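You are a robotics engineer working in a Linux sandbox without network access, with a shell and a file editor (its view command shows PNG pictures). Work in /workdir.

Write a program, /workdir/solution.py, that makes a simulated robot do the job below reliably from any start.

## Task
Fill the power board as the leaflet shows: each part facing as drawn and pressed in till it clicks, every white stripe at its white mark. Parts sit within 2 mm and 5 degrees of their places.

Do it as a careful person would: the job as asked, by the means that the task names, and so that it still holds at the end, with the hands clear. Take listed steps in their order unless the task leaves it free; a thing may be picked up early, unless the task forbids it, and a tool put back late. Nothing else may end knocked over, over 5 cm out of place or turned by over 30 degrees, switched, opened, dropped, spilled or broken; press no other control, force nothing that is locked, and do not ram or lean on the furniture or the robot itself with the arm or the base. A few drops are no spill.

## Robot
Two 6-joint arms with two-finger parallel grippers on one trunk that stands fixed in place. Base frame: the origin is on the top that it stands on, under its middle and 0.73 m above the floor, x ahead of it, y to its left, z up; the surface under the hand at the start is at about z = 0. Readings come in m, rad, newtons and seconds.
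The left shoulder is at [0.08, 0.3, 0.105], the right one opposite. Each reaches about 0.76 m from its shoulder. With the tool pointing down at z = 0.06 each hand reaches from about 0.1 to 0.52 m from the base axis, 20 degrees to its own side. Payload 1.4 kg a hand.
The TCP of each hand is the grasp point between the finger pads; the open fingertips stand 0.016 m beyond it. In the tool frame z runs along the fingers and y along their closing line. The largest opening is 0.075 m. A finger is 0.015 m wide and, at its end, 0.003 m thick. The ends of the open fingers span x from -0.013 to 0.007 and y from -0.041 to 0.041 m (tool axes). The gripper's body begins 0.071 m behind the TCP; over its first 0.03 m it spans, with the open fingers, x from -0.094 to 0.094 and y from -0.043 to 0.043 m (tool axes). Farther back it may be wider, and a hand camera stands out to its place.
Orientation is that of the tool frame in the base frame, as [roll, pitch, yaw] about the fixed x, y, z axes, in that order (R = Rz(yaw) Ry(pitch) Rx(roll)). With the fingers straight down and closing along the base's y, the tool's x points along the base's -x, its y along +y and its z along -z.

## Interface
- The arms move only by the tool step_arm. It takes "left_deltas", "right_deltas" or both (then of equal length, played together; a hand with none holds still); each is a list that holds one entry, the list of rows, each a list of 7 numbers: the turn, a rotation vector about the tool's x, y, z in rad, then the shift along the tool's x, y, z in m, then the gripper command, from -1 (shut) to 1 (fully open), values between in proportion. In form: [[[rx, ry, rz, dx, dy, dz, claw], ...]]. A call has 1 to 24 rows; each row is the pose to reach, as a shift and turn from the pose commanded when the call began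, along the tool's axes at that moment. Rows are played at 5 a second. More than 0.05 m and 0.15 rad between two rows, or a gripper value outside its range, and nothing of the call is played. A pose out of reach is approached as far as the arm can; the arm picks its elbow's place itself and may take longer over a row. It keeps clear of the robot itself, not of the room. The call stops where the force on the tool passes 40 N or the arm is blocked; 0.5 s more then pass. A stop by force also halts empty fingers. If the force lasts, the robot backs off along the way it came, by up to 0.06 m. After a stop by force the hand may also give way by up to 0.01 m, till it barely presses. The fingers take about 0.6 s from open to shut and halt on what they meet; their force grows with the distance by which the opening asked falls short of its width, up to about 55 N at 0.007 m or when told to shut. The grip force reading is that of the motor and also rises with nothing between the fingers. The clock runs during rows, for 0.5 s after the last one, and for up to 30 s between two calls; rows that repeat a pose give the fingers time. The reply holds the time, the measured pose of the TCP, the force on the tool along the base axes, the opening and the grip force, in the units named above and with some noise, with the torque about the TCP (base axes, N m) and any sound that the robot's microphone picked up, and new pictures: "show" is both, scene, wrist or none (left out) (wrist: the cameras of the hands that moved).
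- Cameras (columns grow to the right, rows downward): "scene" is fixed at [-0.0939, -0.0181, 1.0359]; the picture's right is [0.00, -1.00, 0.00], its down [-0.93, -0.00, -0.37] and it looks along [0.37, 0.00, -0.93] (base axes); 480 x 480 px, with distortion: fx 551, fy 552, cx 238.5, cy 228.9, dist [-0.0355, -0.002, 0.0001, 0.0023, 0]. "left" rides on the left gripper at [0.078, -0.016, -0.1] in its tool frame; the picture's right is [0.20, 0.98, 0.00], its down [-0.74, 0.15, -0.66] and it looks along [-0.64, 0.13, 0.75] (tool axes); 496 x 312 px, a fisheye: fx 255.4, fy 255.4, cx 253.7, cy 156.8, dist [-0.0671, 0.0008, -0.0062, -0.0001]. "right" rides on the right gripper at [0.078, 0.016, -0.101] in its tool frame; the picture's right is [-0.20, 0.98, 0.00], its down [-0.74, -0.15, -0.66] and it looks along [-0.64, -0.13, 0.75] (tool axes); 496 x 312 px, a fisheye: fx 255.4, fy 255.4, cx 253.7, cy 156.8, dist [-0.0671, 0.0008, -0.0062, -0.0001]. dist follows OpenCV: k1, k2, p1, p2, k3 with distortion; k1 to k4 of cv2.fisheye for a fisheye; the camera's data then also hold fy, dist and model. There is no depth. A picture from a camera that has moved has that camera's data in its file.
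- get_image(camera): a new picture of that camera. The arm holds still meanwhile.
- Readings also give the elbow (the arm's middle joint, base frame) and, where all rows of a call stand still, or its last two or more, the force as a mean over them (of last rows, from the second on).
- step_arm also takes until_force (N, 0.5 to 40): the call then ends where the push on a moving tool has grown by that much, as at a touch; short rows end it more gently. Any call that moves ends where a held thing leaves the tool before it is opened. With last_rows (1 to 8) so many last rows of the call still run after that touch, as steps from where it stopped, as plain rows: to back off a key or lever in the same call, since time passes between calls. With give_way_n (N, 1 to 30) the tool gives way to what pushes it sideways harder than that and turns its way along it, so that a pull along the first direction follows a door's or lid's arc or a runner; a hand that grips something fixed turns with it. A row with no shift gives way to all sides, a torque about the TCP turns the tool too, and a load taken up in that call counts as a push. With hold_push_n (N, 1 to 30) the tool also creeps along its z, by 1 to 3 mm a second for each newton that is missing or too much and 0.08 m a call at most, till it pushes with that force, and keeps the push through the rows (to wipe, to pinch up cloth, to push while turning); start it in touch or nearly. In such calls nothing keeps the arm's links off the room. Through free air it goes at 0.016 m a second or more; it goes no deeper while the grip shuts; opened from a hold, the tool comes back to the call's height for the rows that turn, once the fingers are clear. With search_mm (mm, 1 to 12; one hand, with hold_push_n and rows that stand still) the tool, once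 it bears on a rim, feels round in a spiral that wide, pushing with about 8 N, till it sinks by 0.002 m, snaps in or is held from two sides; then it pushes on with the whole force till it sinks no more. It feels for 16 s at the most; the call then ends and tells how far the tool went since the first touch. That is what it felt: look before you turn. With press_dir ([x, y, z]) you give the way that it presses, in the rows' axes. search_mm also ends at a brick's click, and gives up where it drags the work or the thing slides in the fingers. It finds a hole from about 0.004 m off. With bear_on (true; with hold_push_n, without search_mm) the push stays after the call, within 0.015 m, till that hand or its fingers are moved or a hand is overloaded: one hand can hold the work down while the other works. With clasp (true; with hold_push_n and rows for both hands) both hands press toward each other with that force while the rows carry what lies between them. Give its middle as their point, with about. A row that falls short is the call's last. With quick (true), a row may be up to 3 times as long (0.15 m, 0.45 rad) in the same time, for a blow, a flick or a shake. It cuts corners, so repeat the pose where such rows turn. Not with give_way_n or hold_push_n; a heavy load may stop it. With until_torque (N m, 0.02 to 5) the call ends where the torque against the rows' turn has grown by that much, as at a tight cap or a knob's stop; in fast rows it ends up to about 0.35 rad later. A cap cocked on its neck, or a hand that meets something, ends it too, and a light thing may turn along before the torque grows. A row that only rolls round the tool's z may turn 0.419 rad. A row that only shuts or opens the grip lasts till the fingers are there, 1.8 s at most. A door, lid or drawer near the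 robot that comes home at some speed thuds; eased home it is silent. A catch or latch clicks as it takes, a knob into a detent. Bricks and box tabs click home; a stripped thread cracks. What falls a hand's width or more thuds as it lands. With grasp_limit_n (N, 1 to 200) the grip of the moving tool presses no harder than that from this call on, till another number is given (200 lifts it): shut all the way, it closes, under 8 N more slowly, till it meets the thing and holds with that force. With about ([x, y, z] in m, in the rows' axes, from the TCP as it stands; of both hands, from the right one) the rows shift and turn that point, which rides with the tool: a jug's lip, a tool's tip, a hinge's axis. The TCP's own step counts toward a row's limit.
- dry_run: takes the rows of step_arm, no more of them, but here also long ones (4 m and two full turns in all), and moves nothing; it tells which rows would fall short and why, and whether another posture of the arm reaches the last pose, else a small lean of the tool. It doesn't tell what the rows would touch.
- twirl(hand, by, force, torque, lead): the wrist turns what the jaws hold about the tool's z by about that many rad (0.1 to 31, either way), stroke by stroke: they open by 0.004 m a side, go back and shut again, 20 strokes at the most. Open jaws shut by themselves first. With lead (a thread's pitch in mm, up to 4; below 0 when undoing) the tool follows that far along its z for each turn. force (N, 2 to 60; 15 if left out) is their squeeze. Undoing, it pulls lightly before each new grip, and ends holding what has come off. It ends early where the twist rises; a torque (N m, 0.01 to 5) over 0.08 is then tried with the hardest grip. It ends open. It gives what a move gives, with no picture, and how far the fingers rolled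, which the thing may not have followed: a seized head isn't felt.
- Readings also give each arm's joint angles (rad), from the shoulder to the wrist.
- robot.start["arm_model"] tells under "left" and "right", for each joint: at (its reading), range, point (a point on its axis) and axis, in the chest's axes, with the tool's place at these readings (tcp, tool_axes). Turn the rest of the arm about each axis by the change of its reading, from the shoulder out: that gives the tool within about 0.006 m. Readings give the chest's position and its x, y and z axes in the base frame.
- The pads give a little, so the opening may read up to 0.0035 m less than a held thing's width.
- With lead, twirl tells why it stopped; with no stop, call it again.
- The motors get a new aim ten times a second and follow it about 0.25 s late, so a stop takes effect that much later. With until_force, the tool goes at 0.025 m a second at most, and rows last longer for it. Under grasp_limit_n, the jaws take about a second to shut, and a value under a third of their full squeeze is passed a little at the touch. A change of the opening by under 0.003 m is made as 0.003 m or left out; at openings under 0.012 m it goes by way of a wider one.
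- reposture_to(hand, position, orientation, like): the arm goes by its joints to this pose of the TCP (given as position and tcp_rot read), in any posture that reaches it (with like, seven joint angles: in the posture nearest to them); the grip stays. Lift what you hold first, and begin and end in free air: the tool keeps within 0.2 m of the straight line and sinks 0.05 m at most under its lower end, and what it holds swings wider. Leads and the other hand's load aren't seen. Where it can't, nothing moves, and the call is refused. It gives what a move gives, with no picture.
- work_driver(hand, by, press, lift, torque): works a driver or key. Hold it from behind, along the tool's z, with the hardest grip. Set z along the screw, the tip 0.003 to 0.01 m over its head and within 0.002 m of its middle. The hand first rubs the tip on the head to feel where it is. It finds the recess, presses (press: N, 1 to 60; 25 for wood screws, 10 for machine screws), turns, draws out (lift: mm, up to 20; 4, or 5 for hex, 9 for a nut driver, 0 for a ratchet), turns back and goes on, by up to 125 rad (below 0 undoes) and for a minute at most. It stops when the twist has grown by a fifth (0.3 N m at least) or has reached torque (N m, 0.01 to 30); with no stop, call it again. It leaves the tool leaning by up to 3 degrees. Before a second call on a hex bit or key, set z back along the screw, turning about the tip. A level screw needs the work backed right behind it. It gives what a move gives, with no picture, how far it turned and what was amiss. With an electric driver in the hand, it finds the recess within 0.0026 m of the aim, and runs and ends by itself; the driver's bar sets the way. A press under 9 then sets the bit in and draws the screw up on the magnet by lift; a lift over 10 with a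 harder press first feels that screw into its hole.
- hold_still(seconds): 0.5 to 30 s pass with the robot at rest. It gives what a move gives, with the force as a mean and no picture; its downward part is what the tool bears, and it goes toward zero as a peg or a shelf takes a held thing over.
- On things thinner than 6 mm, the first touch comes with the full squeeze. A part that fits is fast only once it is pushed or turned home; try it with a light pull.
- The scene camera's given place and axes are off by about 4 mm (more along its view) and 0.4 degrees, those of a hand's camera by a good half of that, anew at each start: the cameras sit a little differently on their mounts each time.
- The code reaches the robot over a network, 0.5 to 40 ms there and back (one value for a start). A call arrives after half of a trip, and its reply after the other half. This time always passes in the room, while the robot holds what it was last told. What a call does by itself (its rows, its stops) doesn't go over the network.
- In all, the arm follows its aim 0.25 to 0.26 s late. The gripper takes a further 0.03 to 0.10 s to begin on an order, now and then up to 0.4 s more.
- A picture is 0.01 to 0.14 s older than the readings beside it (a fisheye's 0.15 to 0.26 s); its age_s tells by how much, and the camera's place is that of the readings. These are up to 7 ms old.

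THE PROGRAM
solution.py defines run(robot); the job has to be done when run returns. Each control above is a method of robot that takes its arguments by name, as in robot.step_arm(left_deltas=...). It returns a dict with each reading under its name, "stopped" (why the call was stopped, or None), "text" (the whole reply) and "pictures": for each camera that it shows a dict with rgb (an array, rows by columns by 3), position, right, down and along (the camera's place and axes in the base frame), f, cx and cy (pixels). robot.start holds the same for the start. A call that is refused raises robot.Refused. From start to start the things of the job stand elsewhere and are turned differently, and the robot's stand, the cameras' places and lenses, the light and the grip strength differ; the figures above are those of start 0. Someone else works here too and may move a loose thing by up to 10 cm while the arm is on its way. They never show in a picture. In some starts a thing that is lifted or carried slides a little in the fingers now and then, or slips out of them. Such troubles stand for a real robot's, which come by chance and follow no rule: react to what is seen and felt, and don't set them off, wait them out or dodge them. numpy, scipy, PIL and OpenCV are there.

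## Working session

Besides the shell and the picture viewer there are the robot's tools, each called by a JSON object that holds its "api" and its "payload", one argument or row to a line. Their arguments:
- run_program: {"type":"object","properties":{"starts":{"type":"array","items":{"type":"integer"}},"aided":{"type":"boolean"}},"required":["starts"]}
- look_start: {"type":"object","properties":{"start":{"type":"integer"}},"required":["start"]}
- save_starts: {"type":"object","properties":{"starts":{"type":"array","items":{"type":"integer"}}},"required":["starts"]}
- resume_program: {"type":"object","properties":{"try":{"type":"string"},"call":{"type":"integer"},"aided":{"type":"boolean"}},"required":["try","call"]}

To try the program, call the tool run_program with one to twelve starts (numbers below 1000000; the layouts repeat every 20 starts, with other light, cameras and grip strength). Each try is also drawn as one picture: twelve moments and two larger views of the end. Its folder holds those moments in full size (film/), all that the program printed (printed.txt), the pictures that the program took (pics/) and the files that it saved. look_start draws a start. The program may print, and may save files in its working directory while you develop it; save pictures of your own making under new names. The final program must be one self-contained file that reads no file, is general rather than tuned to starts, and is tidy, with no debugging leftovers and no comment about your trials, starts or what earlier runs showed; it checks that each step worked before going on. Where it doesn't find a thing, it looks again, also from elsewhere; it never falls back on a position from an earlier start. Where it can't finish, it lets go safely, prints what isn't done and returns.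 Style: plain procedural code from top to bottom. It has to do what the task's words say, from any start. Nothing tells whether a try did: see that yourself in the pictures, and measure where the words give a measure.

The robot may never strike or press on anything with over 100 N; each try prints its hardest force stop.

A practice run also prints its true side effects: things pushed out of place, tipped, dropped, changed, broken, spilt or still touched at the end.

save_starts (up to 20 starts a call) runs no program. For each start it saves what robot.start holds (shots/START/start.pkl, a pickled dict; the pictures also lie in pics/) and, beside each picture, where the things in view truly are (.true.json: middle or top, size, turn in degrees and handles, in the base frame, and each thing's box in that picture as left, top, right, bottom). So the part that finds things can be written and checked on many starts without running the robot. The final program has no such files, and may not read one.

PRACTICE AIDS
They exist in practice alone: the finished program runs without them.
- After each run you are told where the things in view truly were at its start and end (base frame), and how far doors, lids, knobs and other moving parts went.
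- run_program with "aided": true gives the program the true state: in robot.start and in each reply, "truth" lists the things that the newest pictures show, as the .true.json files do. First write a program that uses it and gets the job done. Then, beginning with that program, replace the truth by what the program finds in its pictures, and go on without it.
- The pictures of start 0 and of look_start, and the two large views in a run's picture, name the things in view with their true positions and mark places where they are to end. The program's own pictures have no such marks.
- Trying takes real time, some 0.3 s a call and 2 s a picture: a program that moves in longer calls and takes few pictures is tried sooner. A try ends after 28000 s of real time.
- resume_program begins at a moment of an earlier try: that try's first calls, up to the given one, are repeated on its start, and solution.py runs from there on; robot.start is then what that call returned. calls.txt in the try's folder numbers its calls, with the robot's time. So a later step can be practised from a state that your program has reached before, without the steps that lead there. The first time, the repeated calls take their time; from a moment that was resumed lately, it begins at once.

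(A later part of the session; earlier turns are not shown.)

```bash
cd /workdir && cat src/20_calib.py src/30_motion.py
```

```text
# ---------------------------------------------------------------- self-calibration on the board's print
# now.errors: the board's x, y, z and heading; then for each arm six joint offsets, six errors of the camera's mount,
# four of sag and six of the arm's foot.

ARM_ERRORS = {"left": slice(4, 26), "right": slice(26, 48)}
BACKLASH = np.array([0.003, 0.0013, 0.0005, 0.0005, 0.0014, 0.001])
READING_NOISE = np.diag([0.0018] * 3 + [0.0005] * 3) ** 2
USUAL_TORQUES = np.array([7.5, 5.3, 0.4, 0])
MASSES = [(1, 1.3, (0, 0, 0.13)), (2, 0.9, (0.12, 0, 0.05)), (3, 0.45, (0.06, 0, 0.03)), (4, 0.4, (0.03, 0, 0)), (5, 0.7, (0.015, 0, 0.08))]


def usual_errors():
    """The mean and the covariance of now.errors before anything is seen."""
    mean = [[0, 0.007, 0.005, 0, 0, 0] + [0] * 6 + [0.0005, 0, 0.006, 0.006] + [0.0045 * SIDE[hand], -0.015, 0, 0, 0, -0.001] for hand in HANDS]
    arm = np.diag([0.008, 0.009, 0.009, 0.04, 0.035, 0.045] + [0.004] * 3 + [0.002] * 3 + [0.001, 0.0015, 0.003, 0.004]
                  + [0.003, 0.005, 0.002, 0.003, 0.003, 0.002])
    arm[19, 3] = 0.009
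    root = block_diag(np.diag([0.012, 0.012, 0.0003, 0.03]), arm, arm)
    return np.r_[0.34, 0, BOARD_TOP, 0, np.ravel(mean)], root @ root.T


def set_errors(errors):
    now.errors = errors
    now.base = {hand: shift(shoulder(hand)) @ nudge(errors[ARM_ERRORS[hand]][16:]) @ shift(-shoulder(hand)) for hand in HANDS}


def board_pose():
    return pose(turn(now.errors[3] * Z), now.errors[:3])


def weight_torques(hand, q):
    """The torques that the arm's weight puts on its second to fifth joint."""
    frames = links(hand, q)
    axes = [frames[1][:3, 1], frames[2][:3, 1], frames[3][:3, 1], SIDE[hand] * frames[4][:3, 2]]
    moments = np.cumsum([9.81 * mass * carry(frames[k], middle) for k, mass, middle in MASSES[::-1]], 0)[::-1]
    weights = np.cumsum([9.81 * mass for _, mass, _ in MASSES[::-1]])[::-1]
    arms = [moments[j] - weights[j] * frames[j + 1][:3, 3] for j in range(4)]
    return np.array([a[1] * r[0] - a[0] * r[1] for a, r in zip(axes, arms)])


def joint_errors(hand, q):
    """True less read joint angles."""
    errors = now.errors[ARM_ERRORS[hand]]
    return errors[:6] + np.r_[0, errors[12:16] * (weight_torques(hand, q) - USUAL_TORQUES), 0]


def camera_mount(hand):
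    return now.mount[hand] @ nudge(now.errors[ARM_ERRORS[hand]][6:12])


def read_tool(hand):
    return pose(Rotation.from_euler("xyz", now.reading[hand + "_tcp_rot"]).as_matrix(), now.reading[hand + "_position"])


def read_joints(hand):
    """The joint angles, refined by the tool's pose, which is read more finely."""
    q = np.array(now.reading[hand + "_joint angles"])[[0, 1, 3, 4, 5, 6]]
    G, sharpness = tool_pose(hand, q), np.array([1, 1, 1, 6, 6, 6])
    J = jacobian(hand, q, G) * sharpness[:, None]
    return q + np.linalg.solve(J.T @ J + np.eye(6), J.T @ (sharpness * gap(G, now.base[hand] @ read_tool(hand))))


def taut_joints(hand):
    """The read joint angles less the play that the motors have taken up."""
    q = read_joints(hand)
    return q - BACKLASH * np.clip((now.aim[hand] - q) / 0.004, -1, 1)


def true_joints(hand):
    q = taut_joints(hand)
    return q + joint_errors(hand, q)


def true_tool(hand):
    return tool_pose(hand, true_joints(hand))


def expected_camera(hand, q):
    """The camera's pose over the board at these read joint angles, and how it depends on now.errors."""
    angles = q + joint_errors(hand, q)
    camera = tool_pose(hand, angles) @ camera_mount(hand)
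    by_joints, J = jacobian(hand, angles, camera), np.zeros((6, len(now.errors)))
    J[:, ARM_ERRORS[hand]] = np.c_[by_joints, np.eye(6), by_joints[:, 1:5] * (weight_torques(hand, q) - USUAL_TORQUES),
                                   carry_nudge(shift(-shoulder(hand)) @ camera)]
    J[:, :4] = -carry_nudge(shift(-now.errors[:3]) @ camera)[:, [3, 4, 5, 2]]
    return inverse(board_pose()) @ camera, J


def calibrate():
    """Fits now.errors to all the sights of the board."""
    for _ in range(2 if len(now.sights) < 12 else 1):
        trust = np.linalg.inv(now.first_spread)
        pull = trust @ (now.first_errors - now.errors)
        for sight in now.sights:
            camera, J = expected_camera(sight.hand, sight.q)
            blend = np.linalg.inv(np.eye(6) + sight.told @ READING_NOISE)
            miss = sight.told @ gap(camera, sight.camera) + sight.pull
            trust += J.T @ blend @ sight.told @ J
            pull += J.T @ blend @ miss
        now.spread = np.linalg.inv(trust)
        set_errors(now.errors + now.spread @ pull)


def tip_pixel(lens, grey, into, tip):
    """Where the outline of a finger ends, near the pixel at which its tip is expected."""
    start, inner = project(lens, carry(into, np.array([tip, tip - [0.008, 0, 0.012]])))
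    steps = np.arange(-9, 9.1, 0.25)
    pixels = start + 0.2 * (start - inner) + np.stack(np.meshgrid(steps, steps), -1)
    patch = sample(grey, pixels)
    labels = ndimage.label(patch < np.mean(np.percentile(patch, (2, 70))))[0]
    spots = pixels[labels == np.bincount(labels[labels > 0], minlength=1).argmax()]
    along = spots @ unit(start - inner)
    return spots[along > along.max() - 1.5].mean(0)


def find_fingertips(hand, views):
    """Sharpens the camera's mount by where the open fingertips show against the changing ground behind them."""
    lens, into = views[0].lens, inverse(camera_mount(hand))
    tips = np.array([[4.6, side * 39.5 - 0.5 * SIDE[hand], 16.1] for side in (1, -1)]) * MM
    grey = np.percentile([view.grey for view in views], 85, axis=0).astype(np.float32)
    seen, J = carry(into, tips), np.zeros((4, len(now.errors)))
    J[:, ARM_ERRORS[hand]][:, 6:12] = -(pixel_jacobian(lens, seen) @ motion_jacobian(seen)).reshape(4, 6)
    miss = np.ravel([tip_pixel(lens, grey, into, tip) for tip in tips] - project(lens, seen))
    if miss @ np.linalg.solve(J @ now.spread @ J.T + 0.5 ** 2 * np.eye(4), miss) < 25:
        gain = now.first_spread @ J.T @ np.linalg.inv(J @ now.first_spread @ J.T + 0.5 ** 2 * np.eye(4))
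        now.first_errors = now.first_errors + gain @ (miss + J @ (now.errors - now.first_errors))
        now.first_spread = now.first_spread - gain @ J @ now.first_spread
        calibrate()


def place_view(view):
    """Sets the camera's pose of a hand's picture from the joint angles and, where it shows, from the board. An arm under strain teaches nothing."""
    (camera, J), strained = expected_camera(view.hand, view.q), now.strained[view.hand]
    fitted, told, pull, view.marks = register(view, camera, J @ now.spread @ J.T + READING_NOISE * (9 if strained else 1))
    if view.marks >= 10 and not strained:
        now.sights = [s for s in now.sights if s.hand != view.hand or s.marks > view.marks + 5 or abs(s.q - view.q).max() > 0.15]
        now.sights.append(Record(hand=view.hand, q=view.q, camera=fitted, told=told, pull=pull, marks=view.marks))
        calibrate()
    view.camera = board_pose() @ (fitted if view.marks >= 4 else camera)


# ---------------------------------------------------------------- motion

# How far an aim must lead a moving joint (mrad): friction, friction per N m of load, offset, offset per N m; and the doubt of each.
LEADS = np.array([[5, 0, 0, 0], [5.5, 2.2, 0, 0], [5, 2.1, 0, -0.8], [11, 4, 0, 0], [12, 8, 0, 0], [12, 0, 0, 0]]) * MM
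LEAD_DOUBTS = np.array([[2, 0, 1, 0], [3, 0.6, 2, 0.6], [3, 0.6, 2, 0.8], [3, 6, 2, 6], [4, 8, 2, 8], [4, 0, 2, 0]]) * MM
STIFFNESS = np.array([80, 80, 80, 10, 10, 10])
WIDEST = 0.075


def note(reply):
    now.reading, now.clicks = reply, now.clicks + ("snap" in reply["text"])
    return reply


def check_loads():
    """Raises InterruptedError where a held thing has left the fingers."""
    for hand, thing in now.held.items():
        if thing and width_of(hand) < 0.5 * now.gripped[hand]:
            now.held[hand] = None
            lose(thing)
            raise InterruptedError(f"the {thing.kind} has slipped out of the fingers")


def play(aims, opening=None, **options):
    """Commands the hands through rows of joint angles; aims and opening are keyed by hand. Returns why it stopped."""
    now.opening.update(opening or {})
    count, first = max(len(rows) for rows in aims.values()), 0
    aims = {hand: np.array([rows[min(i, len(rows) - 1)] for i in range(count)]) for hand, rows in aims.items()}
    while first < count:
        deltas, last = {}, min(first + 24, count)
        for hand, rows in aims.items():
            origin, claw = tool_pose(hand, now.aim[hand]), float(np.clip(2 * now.opening[hand] / WIDEST - 1, -1, 1))
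            deltas[hand] = [gap(origin, G).tolist() + [claw] for G in tool_pose(hand, rows[first:last])]
            last = min([last] + [first + i for i, row in enumerate(deltas[hand]) if np.linalg.norm(row[:3]) > 2.5])
        try:
            reply = note(now.robot.step_arm(**{hand + "_deltas": [rows[:last - first]] for hand, rows in deltas.items()}, **options))
        except now.robot.Refused as refusal:
            return str(refusal)
        trouble = reply["stopped"] or ("out of reach" if "out of reach" in reply["text"] else None)
        for hand in HANDS:
            if reply["stopped"] or (trouble and hand in aims):
                now.aim[hand], now.sure[hand] = read_joints(hand), False
            elif hand in aims:
                now.aim[hand] = aims[hand][last - 1]
        check_loads()
        if trouble:
            return trouble
        first = last
    return None


def spaced(hand, path, shift_step, turn_step):
    """Rows along a path of joint angles, no farther apart than the steps."""
    fine = np.concatenate([np.linspace(a, b, 12, endpoint=False) for a, b in zip(path, path[1:])] + [path[-1:]])
    G = tool_pose(hand, fine)
    D = inverse(G[:-1]) @ G[1:]
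    turned = np.arccos(np.clip((np.trace(D[:, :3, :3], axis1=1, axis2=2) - 1) / 2, -1, 1))
    steps = np.maximum.reduce([np.linalg.norm(D[:, :3, 3], axis=1) / shift_step, turned / turn_step,
                               abs(np.diff(fine, axis=0)).max(1) / (1.2 * turn_step)])
    along = np.r_[0, np.cumsum(steps + 1e-9)]
    pace = np.r_[0.5, np.ones(max(int(along[-1] - 0.3), 0)), 0.6, 0.2]
    wanted = np.cumsum(pace) / pace.sum() * along[-1]
    return np.stack([np.interp(wanted, along, fine[:, j]) for j in range(6)], -1)


def lead_terms(hand, q, way):
    torques = np.r_[0, weight_torques(hand, q), 0]
    return np.stack([way, way * abs(torques), np.ones(6), torques], -1)


def leads(hand, q, way):
    """How far the aims must lie beyond the joints to move them this way, as learnt from the latest moves."""
    terms = lead_terms(hand, q, way)
    expected = (terms * LEADS).sum(1)
    for j in range(6):
        moves = [move for move in now.moves[hand][-80:] if move.telling[j]]
        if moves:
            F, places = np.array([terms[j]] + [move.terms[j] for move in moves]), np.array([q] + [move.q for move in moves])
            near = np.exp(-((places[:, None] - places) ** 2).sum(-1) / 0.4 ** 2)
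            K = F * LEAD_DOUBTS[j] ** 2 @ F.T + 0.0025 ** 2 * (near * (1 + np.outer(F[:, 0], F[:, 0])) + 1.5 * np.eye(len(F)))
            expected[j] += K[0, 1:] @ np.linalg.solve(K[1:, 1:], [move.strain[j] for move in moves] - F[1:] @ LEADS[j])
    return expected


def follow(hand, path, shift_step, turn_step, rest, free=True, **options):
    """Makes the true joint angles follow the path, leading each joint by its friction. Returns why it stopped."""
    start, read = true_joints(hand), read_joints(hand)
    rows = spaced(hand, np.array([start, *path]), shift_step, turn_step)
    steps = np.diff(np.r_[[start], rows], axis=0)
    errors = np.linspace(joint_errors(hand, read), joint_errors(hand, rows[-1]), len(rows) + 1)[1:]
    lead = np.where(steps > 0, *[leads(hand, rows[-1], way * np.ones(6)) + way * BACKLASH for way in (1, -1)])
    aims = np.where(abs(rows - start).max(0) > 0.001, rows - errors + lead, now.aim[hand])
    aims = list(np.clip(aims, LIMITS[:, 0] + 0.003, LIMITS[:, 1] - 0.003))
    now.strained[hand] = not free
    trouble = play({hand: aims + aims[-1:] * rest}, **options)
    if free and now.sure[hand] and not trouble:
        q, way = read_joints(hand), np.sign(steps[-1])
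        telling = ((q - read) * way > 0.006) & (steps[-3:].sum(0) * way > 0.006)
        now.moves[hand].append(Record(q=q, terms=lead_terms(hand, q, way), strain=now.aim[hand] - q, telling=telling))
    return trouble


def travel(hand, goal, rest=3):
    """Moves the arm briskly through free air to these true joint angles. Tells whether it got there."""
    for attempt in range(3):
        if not now.sure[hand]:
            set_aim(hand)
        path = find_way(hand, goal, all_blocks())
        if path is not None and not follow(hand, path, 0.07 / (1 + attempt), 0.28 / (1 + attempt), rest, quick=True):
            return True
    return False


def line(A, B, count=5):
    """Poses along the straight way from A to B."""
    v = gap(A, B)
    return np.array([A @ nudge(v * k / count) for k in range(1, count + 1)])


def glide(hand, G, step=0.012, rest=3, **options):
    """Moves the tool straight to the true pose G."""
    path = joints_for(hand, line(true_tool(hand), G))
    path = path[np.isfinite(path).all(1)]
    return follow(hand, path, step, 0.07, rest, **options) if len(path) else "out of reach"


def miss_of(hand, G, weights=(0.02, 0.02, 0.03, 1, 1, 1)):
    """How far the tool is from the pose G; a turn counts by what it does a little way off."""
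    return np.linalg.norm(gap(true_tool(hand), G) * weights)


def settle(hand, G, tolerance=0.001, weights=(0.02, 0.02, 0.03, 1, 1, 1), tries=5):
    """Works off what friction has left between the tool and the pose G. Joints move in small jerks, so it stirs as few as will do."""
    for _ in range(tries):
        q, here = true_joints(hand), true_tool(hand)
        miss, J = gap(here, G) * weights, jacobian(hand, q, here) * np.array(weights)[:, None]
        choices = []
        for moving in np.stack(grid(*[(0, 1)] * 6), -1):
            step = np.linalg.solve((J * moving).T @ (J * moving) + 0.02 ** 2 * np.eye(6), (J * moving).T @ miss)
            if (abs(step) >= 0.003 * moving).all() and within_limits(q + step, 0.015):
                choices.append((((miss - J @ step) ** 2).sum() + ((J * moving * 0.0025) ** 2).sum() + ((0.03 * step) ** 2).sum(), step))
        step = min(choices, key=lambda choice: choice[0])[1] if choices else np.zeros(6)
        if np.linalg.norm(miss) < tolerance or not step.any() or follow(hand, [q + step], 0.02, 0.1, 0):
            break
    return miss_of(hand, G, weights) < 2 * tolerance


def push(hand, point, force, twist=0):
    """Bears down on what the tool touches at the point with this force, by straining each joint as much as that takes. The twist turns it about the upright."""
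    q, J = read_joints(hand), jacobian(hand, true_joints(hand), shift(point))
    strain = -force * J[5] / STIFFNESS
    way = np.clip(strain / 0.01, -1, 1) * [1, 1, 1, 0, 0, 0]
    aim = np.clip(q + strain + leads(hand, q, way) + np.linalg.lstsq(J, twist * np.eye(6)[2], 0.005)[0], LIMITS[:, 0] + 0.003, LIMITS[:, 1] - 0.003)
    count = max(3, int(abs(aim - now.aim[hand]).sum() / 0.1) + 1)
    now.strained[hand] = True
    return play({hand: [*np.linspace(now.aim[hand], aim, count + 1)[1:], aim]})


def grip(hand, opening):
    """Opens or shuts the fingers and gives the width that they come to."""
    play({hand: [now.aim[hand]] * 3}, {hand: opening})
    return width_of(hand)


def set_aim(hand):
    """Gives the arm an absolute aim where it stands, so that what it is commanded is known again."""
    q = np.clip(read_joints(hand), LIMITS[:, 0] + 0.02, LIMITS[:, 1] - 0.02)
    G = inverse(now.base[hand]) @ tool_pose(hand, q)
    try:
        note(now.robot.reposture_to(hand=hand, position=G[:3, 3].tolist(), orientation=Rotation.from_matrix(G[:3, :3]).as_euler("xyz").tolist()))
        now.aim[hand], now.sure[hand] = q, True
    except now.robot.Refused:
        pass


def robot_balls(view):
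    """The balls of both arms, those of the picture's own hand placed by its camera."""
    sets = [arm_balls(hand, true_joints(hand)) for hand in HANDS if hand != view.hand]
    return np.concatenate(sets + [move_balls(tool_in(view, hand), hand_balls(hand, width_of(hand))) for hand in HANDS])


def tool_in(view, hand):
    return view.camera @ inverse(camera_mount(hand)) if hand == view.hand else true_tool(hand)


def pose_in(view, thing):
    return tool_in(view, thing.hand) @ thing.pose if thing.hand else pose_of(thing)


def blocks_in(view, but=None):
    return [b for thing in now.things if thing is not but for b in thing_blocks(thing, pose_in(view, thing))]


def make_view(name, picture):
    view = Record(hand=name, lens=now.lens[name], marks=0, rgb=picture["rgb"].astype(np.float32))
    view.grey = view.rgb[..., :2].mean(-1)
    if name == "scene":
        view.camera = given_place(picture) if now.scene is None else board_pose() @ now.scene
    else:
        view.q, view.camera = taut_joints(name), true_tool(name) @ camera_mount(name)
    view.free = np.float32(depth_image(view, robot_balls(view), blocks_in(view)) > 5)
    if name != "scene":
        place_view(view)
    view.balls = robot_balls(view)
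    prepare(view)
    return view


def look(name):
    return make_view(name, now.robot.get_image(camera=name)["pictures"][name])


def begin(robot):
    now.robot, now.reading, now.sights, now.scene, now.clicks = robot, robot.start, [], None, 0
    now.opening, now.sure, now.held = dict.fromkeys(HANDS, WIDEST), dict.fromkeys(HANDS, False), dict.fromkeys(HANDS)
    now.moves, now.strained, now.gripped, now.clear = {hand: [] for hand in HANDS}, dict.fromkeys(HANDS, False), {}, {}
    now.chance, now.things, now.lost, now.phantoms, now.unseen = np.random.default_rng(0), [], [], [], []
    now.first_errors, now.first_spread = usual_errors()
    now.spread = now.first_spread
    set_errors(now.first_errors)
    pictures = robot.start["pictures"]
    now.lens = {name: {key: picture[key] for key in ("f", "fy", "cx", "cy", "dist", "model")} for name, picture in pictures.items()}
    now.aim = {hand: read_joints(hand) for hand in HANDS}
    now.mount = {hand: inverse(read_tool(hand)) @ given_place(pictures[hand]) for hand in HANDS}
    for hand in HANDS:
        own = Record(lens=now.lens[hand], rgb=pictures[hand]["rgb"], camera=now.mount[hand])
        now.clear[hand] = cv2.erode(np.float32(depth_image(own, hand_balls(hand, WIDEST), []) > 5), np.ones((25, 25)), borderValue=0)
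```

```bash
cd /workdir && cat src/40_things.py src/50_grasps.py src/70_job.py
```

```text
# ---------------------------------------------------------------- what is known of the things on the bench

# The parts in the leaflet's order, with the place (mm, board frame) of the middle of each one's underside.
PLACES = [("fuse", (-34, -12, 3.5)), ("fuse", (-61, -12, 3.5)), ("relay", (-53, 87, 0)), ("relay", (-53, 44, 0)),
          ("terminal block", (-55, -78, 0)), ("choke", (-2, 8, 0)), ("transformer", (-4, 75, 0)), ("control card", (-8, -66, 3.5)),
          ("rectifier", (49, -72, 0)), ("capacitor", (49, 83, 0)), ("capacitor", (49, 38, 0)), ("capacitor", (49, -7, 0))]
SOCKETS = [((x - dx, -12 - dy, 0), (x + dx, -12 + dy, top)) for x in (-34, -61) for dx, dy, top in ((7, 18, 13), (3, 22, 10.5))] \
    + [((-13, -97.5, 0), (-3, -34.5, 11))]


def place_pose(place):
    return board_pose() @ shift(np.array(PLACES[place][1]) * MM)


def new_thing(kind, P):
    return Record(kind=kind, model=model_of(kind), pose=inverse(board_pose()) @ P, hand=None, place=None, failures=[], setbacks=0, fumbles=0,
                  shoves=0, clearness=None, odds=np.zeros(len(flips_of(kind))))


def pose_of(thing):
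    """A thing's pose in the base frame. thing.pose is given in the frame of the hand that holds it, else of the board."""
    return (true_tool(thing.hand) if thing.hand else board_pose()) @ thing.pose


def middle_of(thing):
    return carry(pose_of(thing), thing.model.middle)


def load_balls(hand):
    thing = now.held[hand]
    if thing is None:
        return []
    half = (thing.model.high - thing.model.low) / 2
    radius = min(half.min() + 0.002, 0.012)
    spots = np.stack(grid(*[np.linspace(-1, 1, int(h / radius + 0.8)) * max(h - 0.7 * radius, 0) for h in half]), -1)
    return move_balls(thing.pose, np.c_[thing.model.middle + spots, np.full(len(spots), radius)])


def thing_blocks(thing, P):
    """Boxes round a thing at the pose P."""
    main = [points for _, points in SHAPES[thing.kind] if np.ptp(points, axis=0).min() > 1.5 or np.ptp(points, axis=0).max() > 30]
    return [block(P, points.min(0), points.max(0)) for points in (main if len(main) <= 3 else [np.concatenate(main)])]


def all_blocks(but=None):
    blocks = fixed_blocks() + [block(board_pose(), *corners) for corners in SOCKETS] + now.unseen
    return blocks + [b for thing in now.things if thing is not but and not thing.hand for b in thing_blocks(thing, pose_of(thing))]


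def spread_about(model, P, angles, shifts):
    """The covariance along a part's axes of doubts that are given along the base's axes, about the part's middle."""
    A = carry_nudge(shift(-carry(P, model.middle)) @ P)
    return A @ np.diag(np.r_[np.broadcast_to(angles, 3), np.broadcast_to(shifts, 3)] ** 2) @ A.T


def joint_likeness(views, model, poses, stride=1):
    """The mean likeness over the pictures that have the part in sight."""
    scores, shares = np.array([likeness(view, model, poses, stride) for view in views]).swapaxes(0, 1)
    return scores.sum(0) / np.maximum(shares.mean(1).sum(), 0.8)




# ---------------------------------------------------------------- choosing grasps

# Where a part can be gripped: the closing axis, the part's width along it, and the middle and half size of the faces (mm).
GRIPS = {
    "fuse": [(0, 10.2, (0, 0, 5), (0, 10, 0)), (1, 38, (0, 0, 5), (3.5, 0, 3.5))],
    "relay": [(0, 16, (0, 0, 11), (0, 14.5, 11)), (1, 29, (0, 0, 11), (8, 0, 11))],
    "terminal block": [(0, 16, (0, 0, 10), (0, 16, 10)), (1, 32, (0, 0, 10), (8, 0, 10))],
    "choke": [(0, 12, (0, 0, 19), (0, 11, 12)), (1, 32, (0, 0, 1.5), (9, 0, 1.5)), (1, 29.2, (0, 0, 18.3), (5, 0, 0))],
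    "transformer": [(0, 30, (0, 0, 20.5), (0, 11, 8)), (1, 42, (0, 0, 19), (8, 0, 19))],
    "control card": [(0, 11.6, (-5, 0, 29), (0, 16, 10)), (1, 54, (0, 0, 20), (0, 0, 20)), (2, 40, (0, 0, 20), (0, 26, 0))],
    "rectifier": [(0, 20, (4, 0, 32), (0, 25, 8)), (1, 50, (4, 0, 20), (10, 0, 20))],
    "capacitor": [(1, 35, (0, 0, 25), (0, 0, 24))],
}
PAD = np.array([-3, 0, 8]) * MM
# A fuse is held by its ends and set on its clips, this high over its place; the fingers don't fit any deeper.
THROAT = 0.0049


def depth_in_pad(points):
    """How far inside the outline of a finger's pad points of the tool's frame lie."""
    x, z = points[..., 0], points[..., 2]
    return np.minimum.reduce([0.016 - z, 0.006 - x, 0.87 * (x + 0.011) - 0.45 * (z - 0.016), z + 0.016, x + 0.02])


def hold_of(faces, T):
    """How firmly pads hold the faces with the tool at T (part's frame): the spread of the points that they surely cover."""
    points = inverse(T)[:, None, :3] @ np.concatenate([faces, np.ones(faces.shape[:-1] + (1,))], -1)[..., None]
    points = points[..., 0][..., [0, 1, 2]]
    weight = np.clip(depth_in_pad(points) / 0.004, 0, 1)
    total = weight.sum(1) + 1e-9
    middle = (weight[..., None] * points).sum(1) / total[:, None]
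    spread = np.sqrt((weight * ((points - middle[:, None])[..., [0, 2]] ** 2).sum(-1)).sum(1) / total)
    return spread * np.minimum(np.sort(weight, 1)[:, -2], 1)


def pick_from(options, keep):
    return Record(**{key: value[keep] for key, value in vars(options).items()})


def joined(sets):
    return Record(**{key: np.concatenate([vars(options)[key] for options in sets]) for key in vars(sets[0])})


def gripper_balls(hand, G, openings):
    """The gripper's balls for a stack of tool poses and openings."""
    shut, wide = hand_balls(hand, 0), hand_balls(hand, 1)
    balls = shut + np.asarray(openings)[:, None, None] * (wide - shut)
    return np.concatenate([balls[..., :3] @ np.swapaxes(G[:, :3, :3], 1, 2) + G[:, None, :3, 3], balls[..., 3:]], -1)


@cache
def grasps_of(kind):
    """Tool poses T in the part's frame at which it can be held, with the width, the faces and the firmness of each."""
    model, sets = model_of(kind), []
    for axis, width, middle, half in GRIPS[kind]:
        middle, half, closing = np.array(middle) * MM, np.array(half) * MM, np.eye(3)[axis]
        counts = np.where(half > 0, 7 if (half > 0).sum() == 2 else 49, 1)
        faces = middle + np.stack(grid(*[np.linspace(-h, h, n) for h, n in zip(half, counts)]), -1)
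        spots = middle + np.stack(grid(*[np.linspace(-1, 1, 2 * int(h / 0.0055 + 0.5) + 1) * max(h - 0.002, 0) for h in half]), -1)
        tilt, flip, spot = grid(np.arange(36) * np.pi / 18, (1, -1), np.arange(len(spots)))
        z = turns(axis, tilt) @ -(X if axis == 2 else Z)
        R = frame(z, np.cross(flip[:, None] * closing, z))
        T = pose(R, spots[spot] - R @ (PAD + 0.005 * Z * (kind == "fuse")))
        hold = hold_of(faces, T)
        balls = gripper_balls("left", T, np.full(len(T), width * MM + 0.003))
        keep = (hold > 0.002) & (block_distances(balls, thing_blocks(model, np.eye(4))).min(1) > 0)
        for spin in pose(turns(2, np.arange(12 if kind == "capacitor" else 1) * np.pi / 12)):
            sets.append(Record(T=spin @ T[keep], width=np.full(keep.sum(), width * MM), hold=hold[keep], cost=np.zeros(keep.sum()),
                               faces=np.broadcast_to(np.float32(carry(spin, faces)), (keep.sum(), 49, 3))))
    return joined(sets)


def likenesses(kind):
    """Poses, in a part's frame, in which it looks and works the same."""
    about = shift([0, 0, 0.005]) @ pose(turns(1, np.arange(36) * np.pi / 18)) @ shift([0, 0, -0.005]) if kind == "fuse" else np.eye(4)[None]
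    return np.concatenate([about, about @ pose(turns(2, np.pi))]) if kind in ("fuse", "choke") else about


def posture_cost(q):
    """Grows as the joints near their limits or the elbow straightens."""
    room = np.minimum(q - LIMITS[:, 0], LIMITS[:, 1] - q) - [0, 0, 0.25, 0, 0, 0]
    return (np.clip(1 - room / 0.25, 0, 3) ** 2).sum(-1)


def reachable(hand, G, back, margin=0.05):
    """Which tool poses the arm can take, and also that far back along the tool and that far up."""
    return np.all([within_limits(joints_for(hand, M), margin) for M in (G, G @ shift(-back * Z), shift(back * Z) @ G)], 0)


def arm_room(hand, q, blocks, opening=0.05):
    """The room to spare between the arm itself and the blocks, and between the hand and the robot."""
    return np.minimum(block_distances(arm_balls(hand, q)[:, 2:], blocks).min(1) - 0.012, self_room(hand, q, opening) - 0.002)


def weak_cost(hold):
    return np.clip(1 - hold / 0.0045, 0, 1) ** 2 * 8


def shunned(hand, thing, T):
    """A cost for tool poses, in the part's frame, that lie near those which have failed."""
    cost = np.zeros(len(T))
    for failed in (inverse(F) @ T for who, F in thing.failures if who == hand):
        cost += 8 * np.exp((np.trace(failed[:, :3, :3], axis1=1, axis2=2) - 3) / 0.25 - (failed[:, :3, 3] ** 2).sum(1) / 0.02 ** 2)
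    return cost


def fittings(hand, thing, place, grasps, slack=0):
    """Those of the grasps with which the hand can press the part into its place, the best first. Slack eases the margins."""
    sets, blocks, target = [], all_blocks(but=thing), place_pose(place)
    if thing.kind == "fuse":
        grasps, target = pick_from(grasps, grasps.width > 0.03), target @ shift(THROAT * Z)
    for same in likenesses(thing.kind):
        G = target @ same @ grasps.T
        options = pick_from(Record(**vars(grasps) | {"G": G, "same": np.broadcast_to(same, G.shape)}), G[:, 2, 2] < -np.cos(0.56 + 0.12 * slack))
        sets.append(pick_from(options, reachable(hand, options.G, 0.03 - 0.015 * slack, 0.06 - 0.04 * slack)))
    options = joined(sets)
    if len(options.G) == 0:
        return options
    q = joints_for(hand, options.G)
    room = block_distances(gripper_balls(hand, options.G, options.width + 0.005), blocks).min(1)
    under = carry(inverse(options.T), np.array([[0, 0, thing.model.high[2] / 2]]))[:, 0] - PAD
    lever = np.linalg.norm((options.G[:, :2, :3] @ under[..., None])[..., 0], axis=1)
    options.cost = options.cost + (np.arccos(-options.G[:, 2, 2].clip(-1, 1)) / 0.35) ** 2 + posture_cost(q) + weak_cost(options.hold) \
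        + (lever / 0.005) ** 2 + 4 * np.clip(1 - room / 0.004, 0, 2) ** 2 + shunned(hand, thing, options.T)
    options = pick_from(options, (room > (-0.003 if thing.kind == "fuse" else 0.0005) - 0.003 * slack) & (arm_room(hand, q, blocks) > -0.006 * slack))
    return pick_from(options, np.argsort(options.cost))


def pickings(hand, thing, P):
    """The grasps with which the hand can take up the part from the pose P, the best first."""
    grasps, blocks = grasps_of(thing.kind), all_blocks(but=thing)
    G = P @ grasps.T
    grasps = pick_from(grasps, (G[:, 2, 2] < -np.cos(0.85)) & (abs(G[:, 2, 1]) < (0.14 if thing.kind == "capacitor" else 0.5)))
    k, lean = grid(np.arange(len(grasps.T)), np.radians([0, -6, 6, -12, 12, -18, 18]))
    options = pick_from(grasps, k)
    options.lean, options.G = lean, P @ options.T @ shift(PAD) @ pose(turns(0, lean)) @ shift(-PAD)
    options = pick_from(options, reachable(hand, options.G, 0.03))
    if len(options.G) == 0:
        return options
    options.opening = np.minimum(options.width + 0.014, WIDEST)
    for _ in range(2):
        room = block_distances(gripper_balls(hand, options.G, options.opening)[:, :2 * len(FINGER_BALLS)], blocks).min(1)
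        back = shift(-np.clip(0.0015 - room, 0, 0.01)[:, None] * Z)
        options.G, options.T = options.G @ back, options.T @ back
    options.hold = hold_of(options.faces, options.T @ shift(-abs(np.sin(options.lean) * options.width / 2)[:, None] * Z))
    options = pick_from(options, options.hold > 0.0012)
    if len(options.G) == 0:
        return options
    q = joints_for(hand, options.G)
    sweep = [gripper_balls(hand, options.G @ shift(-back * Z), opening) for back, opening in ((0, options.width), (0, options.opening), (0.012, options.opening), (0.025, options.opening))]
    room = block_distances(np.concatenate(sweep, 1), blocks).min(1)
    spare = np.minimum(*[arm_room(hand, joints_for(hand, G), blocks, options.opening.max()) for G in (options.G, options.G @ shift(-0.025 * Z))])
    lever = np.linalg.norm((carry(options.G, PAD[None])[:, 0] - carry(P, thing.model.middle))[:, :2], axis=1)
    options.cost = (np.arccos(-options.G[:, 2, 2].clip(-1, 1)) / 0.6) ** 2 + (options.lean * options.width / 0.004) ** 2 + posture_cost(q) \
        + weak_cost(options.hold) + (lever / 0.015) ** 2 + 12 * np.clip(1 - spare / 0.015, 0, 1) ** 2 + shunned(hand, thing, options.T)
    options.approach = inverse(P) @ options.G
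    options = pick_from(options, (room > 0.0005) & within_limits(q) & (spare > 0))
    return pick_from(options, np.argsort(options.cost))


def varied(options, count):
    """The best of the options that differ from one another."""
    left, kept = np.arange(len(options.T)), []
    while len(left) and len(kept) < count:
        kept.append(left[0])
        D = inverse(options.T[left[0]]) @ options.T[left] @ shift(PAD)
        left = left[(np.trace(D[:, :3, :3], axis1=1, axis2=2) < 2.93) | (np.linalg.norm(D[:, :3, 3] - PAD, axis=1) > 0.003)]
    return pick_from(options, np.array(kept, int))


def room_between(giver, gives, takes):
    """The room between the two grippers while one takes the part from the other, for each pair of grasps."""
    a = [gripper_balls(giver, gives.T @ shift(-back * Z), gives.width + wider) for back, wider in ((0, 0), (0, 0.008))]
    b = [gripper_balls(OTHER[giver], takes.T @ shift(-back * Z), takes.width + wider) for back, wider in ((0, 0.012), (0, 0))]
    return np.array([np.minimum(ball_distance(a[0][i], b[0]), ball_distance(a[1][i], b[1])) for i in range(len(gives.T))])


def meeting(giver, thing, give, take, blocks):
    """The cost and the part's pose for handing it over with these two tool poses; None where the arms cannot meet."""
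    taker, count = OTHER[giver], 12000
    R = Rotation.random(count, random_state=now.chance).as_matrix()
    R = R[((R @ give[:3, 2])[:, 2] < 0.1) & ((R @ take[:3, 2])[:, 2] < 0.1)]
    P = pose(R, now.chance.uniform([0.17, -0.15, 0.11], [0.4, 0.15, 0.24], (len(R), 3)) - R @ thing.model.middle)
    cost = 15 * P[:, 2, 3] + 5 * abs(P[:, 0, 3] - 0.22)
    for hand, T in ((giver, give), (taker, take), (giver, give @ shift(-0.04 * Z)), (taker, take @ shift(-0.04 * Z))):
        q = joints_for(hand, P @ T)
        keep = within_limits(q, 0.1)
        P, cost = P[keep], (cost + posture_cost(q) / 2 + 0.2 * abs(q[:, 4] - np.pi / 2))[keep]
    for k in np.argsort(cost)[:40]:
        qa, qb = (joints_for(hand, P[k] @ T @ shift(np.array([0, -0.04])[:, None] * Z)) for hand, T in ((giver, give), (taker, take)))
        if min(clearance(giver, qa, blocks, arm_balls(taker, qb[0])).min(), clearance(taker, qb, blocks, arm_balls(giver, qa[0])).min()) > 0.018:
            return cost[k], P[k]
    return None


def pair_costs(room, slack=0):
    return np.where(room > 0.002 - 0.003 * slack, 6 * np.clip(1 - room / 0.008, 0, 2) ** 2, np.inf)


def best_pair(giver, thing, gives, takes, slack=0):
    """The cheapest way of handing the part over from one of the first grasps to one of the second; None where there is none."""
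    gives, takes = varied(gives, 30), varied(takes, 50 if len(gives.T) > 1 else 200)
    if len(gives.T) == 0 or len(takes.T) == 0:
        return None
    cost = gives.cost[:, None] + takes.cost + pair_costs(room_between(giver, gives, takes), slack)
    for _ in range(6):
        i, j = np.unravel_index(cost.argmin(), cost.shape)
        if np.isinf(cost[i, j]):
            break
        met = meeting(giver, thing, gives.T[i], takes.T[j], all_blocks(but=thing))
        if met:
            return Record(cost=cost[i, j] + met[0], grasp=pick_from(gives, i), take=pick_from(takes, j), P=met[1])
        cost[np.ix_(*[np.einsum("nij,ij->n", o.T[:, :3, :3], o.T[k, :3, :3]) > 2.8 for o, k in ((gives, i), (takes, j))])] = np.inf
    return None


def stopovers(hand, thing, takes):
    """Grasps from which the hand can give the part back to one of the other hand's grasps, the best first."""
    grasps, takes = grasps_of(thing.kind), varied(takes, 8)
    firm = np.flatnonzero(grasps.hold > 0.7 * np.median(grasps.hold))
    options = pick_from(grasps, now.chance.permutation(firm)[:300 if len(takes.T) else 0])
    if len(options.T):
        options.cost = weak_cost(options.hold) + shunned(hand, thing, options.T) \
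            + (takes.cost[:, None] + pair_costs(room_between(OTHER[hand], takes, options))).min(0)
    return pick_from(options, np.argsort(options.cost))


def way_on(hand, thing, place, grasps, slack=0):
    """The cheapest way to the place from one of this hand's grasps: straight, by the other hand, or there and back.
    None where there is none. A fuse is too small to be handed over."""
    if len(grasps.T) == 0:
        return None
    direct = fittings(hand, thing, place, grasps, slack)
    ways = [Record(cost=direct.cost[0], grasp=pick_from(direct, 0), take=None)] if len(direct.T) else []
    for fitter, toll, enough in ((OTHER[hand], 3, 8 + 8 * slack), (hand, 8, 16 + 8 * slack)):
        if thing.kind != "fuse" and all(way.cost > enough for way in ways):
            takes = fittings(fitter, thing, place, grasps_of(thing.kind))
            way = best_pair(hand, thing, grasps, stopovers(OTHER[hand], thing, takes) if fitter == hand else takes, slack)
            ways += [Record(**vars(way) | {"cost": way.cost + toll})] if way else []
    return min(ways, key=lambda way: way.cost, default=None)


def shove_ways(thing):
    """The shifts along the bench that a part has room for, each with a measure of how easy it is to take up afterwards."""
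    P, blocks, ways = pose_of(thing), all_blocks(but=thing)[1:], []
    axis = P[:3, {"fuse": 1, "capacitor": 2}.get(thing.kind, 0)]
    rolls = thing.kind in ("fuse", "capacitor") and abs(axis[2]) < 0.5
    headings = np.arctan2(axis[1], axis[0]) + (np.add(*grid((0, np.pi), (-0.25, 0, 0.25))) if rolls else np.arange(12) * np.pi / 6)
    for heading, length in zip(*grid(headings, (0.03, 0.055))):
        way = length * turn(heading * Z)[:, 0]
        points = carry(shift(np.linspace(0, 1, 7)[:, None] * way) @ P, thing.model.edge[::3])
        room = block_distances(np.insert(points, 3, 0, -1), blocks).min(1)
        if room.min() > min(room[0], 0) - 0.002:
            ease = sum(np.exp(-pickings(hand, thing, shift(way) @ P).cost / 4).sum() for hand in HANDS)
            ways.append((np.log(0.1 + ease) - 15 * length + now.chance.normal(0, 0.3), way))
    return ways


def shove_starts(thing, way, on_top, count=600):
    """Tool poses at which the shut fingertips rest on top of the part, or stand low down and 4 mm behind it."""
    P, middle, chance = pose_of(thing), middle_of(thing), now.chance
    R = turns(0, chance.uniform(-0.7, 0.7, count)) @ turns(1, chance.uniform(-0.7, 0.7, count)) @ np.diag([-1, 1, -1]) @ turns(2, chance.uniform(0, 7, count))
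    tips = move_balls(pose(R), FINGER_BALLS[:3] * [1, 0, 1, 1])
    G = pose(R, (middle - tips[:, :, :3].mean(1)) * [1, 1, 0] - (tips[..., 2] - tips[..., 3]).min(1)[:, None] * Z)
    if on_top:
        above = middle + 0.1 * Z
        return shift((above[2] - paints_along(thing.model, shift(-above) @ P, unit(np.stack(grid((-3, 0, 3), (-3, 0, 3), [-100]), -1)))[1].min()) * Z) @ G
    G = shift(max(middle[2] - 0.009, on_ground(middle[None])[0, 2] + 0.003) * Z) @ G
    for _ in range(10):
        room = block_distances(gripper_balls("left", G, np.zeros(count)), thing_blocks(thing, P)).min(1)
        G = shift(-np.maximum(0.004 - room, 0)[:, None] * unit(way)) @ G
    return G


def best_shove(thing):
    """How a hand can bring the part into the open: by a push from behind, or less surely by drawing it by its top. None where neither will do."""
    blocks, choices = all_blocks(but=thing), [(ease - 2.5 * on_top, way, on_top) for ease, way in shove_ways(thing) for on_top in (False, True)]
    for _, way, on_top in sorted(choices, key=lambda choice: -choice[0]):
        G = shove_starts(thing, way, on_top)
        for hand in sorted(HANDS, key=lambda hand: -SIDE[hand] * middle_of(thing)[1]):
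            cost = (np.arccos(-G[:, 2, 2]) / 0.3) ** 2
            for stage in (shift(0.025 * Z) @ G, G, shift(way / 2) @ G, shift(way) @ G):
                q, room = joints_for(hand, stage), block_distances(gripper_balls(hand, stage, np.zeros(len(G))), blocks).min(1)
                spare = np.where(within_limits(q), np.minimum(arm_room(hand, q, blocks, 0), room - 0.001), -1)
                cost = np.where(spare > 0, cost + posture_cost(q) / 3 + 3 * np.clip(1 - spare / 0.01, 0, 1), np.inf)
            if np.isfinite(cost.min()):
                return Record(hand=hand, G=G[cost.argmin()], way=way, on_top=on_top)
    return None


# ---------------------------------------------------------------- the job

def loose_parts(place):
    return [thing for thing in now.things if thing.kind == PLACES[place][0] and thing.place is None]


def take_stock(place):
    """Finds what has been lost, and makes sure how the parts for this place lie."""
    for attempt in range(4):
        lost, now.lost = now.lost, []
        if lost and attempt % 2 == 0:
            search(4, lost)
        if (lost and attempt % 2) or not loose_parts(place):
            search(12, wide=0.44)
        for thing in loose_parts(place):
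            if thing.clearness is None:
                examine(thing)
        if loose_parts(place) and not now.lost:
            break


def best_pick(things, place):
    """The hand, the part and the grasp that lead most easily to the place, else any that takes a part up; None where there is none."""
    options = [(hand, thing, pickings(hand, thing, pose_of(thing))) for thing in things for hand in HANDS]
    ways = [(way.cost, hand, thing, way.grasp) for hand, thing, grasps in options if (way := way_on(hand, thing, place, grasps))]
    ways = ways or [(grasps.cost[0], hand, thing, pick_from(grasps, 0)) for hand, thing, grasps in options if len(grasps.T)]
    return min(ways, key=lambda way: way[0])[1:] if ways else None


def take_up(place):
    """Takes up a part for the place. Where none can be gripped, it shoves one into the open."""
    take_stock(place)
    things = [thing for thing in loose_parts(place) if thing.clearness]
    choice = best_pick([thing for thing in things if thing.fumbles < 3], place)
    if choice:
        hand, thing, grasp = choice
        worked = pick(hand, thing, grasp)
        thing.setbacks, thing.fumbles = 0, {True: 0, None: thing.fumbles + 0.6, False: thing.fumbles + 1}[worked]
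        if worked is False:
            thing.clearness = None
            thing.failures.append((hand, grasp.T))
    elif things:
        thing = things[now.chance.integers(len(things))]
        if plan := best_shove(thing):
            shove(plan.hand, thing, plan)
        thing.clearness, thing.fumbles, thing.shoves = None, 0, thing.shoves + 1
        if thing.shoves > 3:
            refute(thing)


def bring_on(hand, place):
    """Presses the held part in or hands it over. Where neither will do, it lays the part down."""
    thing = now.held[hand]
    held = Record(T=inverse(thing.pose)[None], width=np.array([width_of(hand)]), hold=np.array([0.005]), cost=np.zeros(1))
    way = way_on(hand, thing, place, held, slack=1) if thing.setbacks < 5 else None
    if way is None:
        return put_down(hand)
    if way.take is None:
        grasp, worked = way.grasp, insert(hand, thing, place, way.grasp)
    else:
        hand, grasp, worked = OTHER[hand], way.take, hand_over(hand, thing, way)
    thing.setbacks += {True: 0.7, None: 1, False: 2}[worked]
    if worked is False:
        thing.failures.append((hand, grasp.T))


def next_step(place):
    holders = [hand for hand in HANDS if now.held[hand]]
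    if holders:
        bring_on(holders[0], place)
    else:
        take_up(place)


def carefully(step, *arguments):
    """Takes a step and gives its result. Where it is broken off, the hands draw back and the result is False."""
    try:
        return step(*arguments)
    except (InterruptedError, ValueError, IndexError, cv2.error, now.robot.Refused) as trouble:
        print("A step was broken off:", trouble)
    for hand in HANDS:
        with suppress(InterruptedError):
            if not now.held[hand]:
                grip(hand, max(width_of(hand), 0.02))
            back_away(hand, Z)
    return False


def fill(place):
    """Works at one place till its part has clicked in. Tells whether it has."""
    for _ in range(40):
        carefully(next_step, place)
        if any(thing.place == place for thing in now.things):
            return True
    return False


def get_ready():
    """Finds the board, learns how the arms err and finds the things on the bench. Tells whether the work can begin."""
    now.unseen = [UNSEEN]
    for hand in HANDS:
        park(hand)
    if not any(find_board() for _ in range(3)):
        return False
    for hand in HANDS:
        if not (learn_arm(hand) or learn_arm(hand)):
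            return False
        park(hand)
    search(12)
    if any(map(missing, CUES)):
        search(10, wide=0.44)
    return True


def clear_away():
    """Lays down what the hands still hold and draws both arms back."""
    for hand in HANDS:
        if now.held[hand]:
            put_down(hand)
    for hand in HANDS:
        if not park(hand):
            back_away(hand, Z)
            park(hand)


def run(robot):
    begin(robot)
    places = list(range(len(PLACES)))
    if any(carefully(get_ready) for _ in range(3)):
        while places and fill(places[0]):
            places.pop(0)
    if carefully(clear_away) is False:
        carefully(clear_away)
    if places:
        print("Not fitted:", ", ".join(PLACES[place][0] for place in places))
    else:
        print("Every part has clicked into its place.")
```

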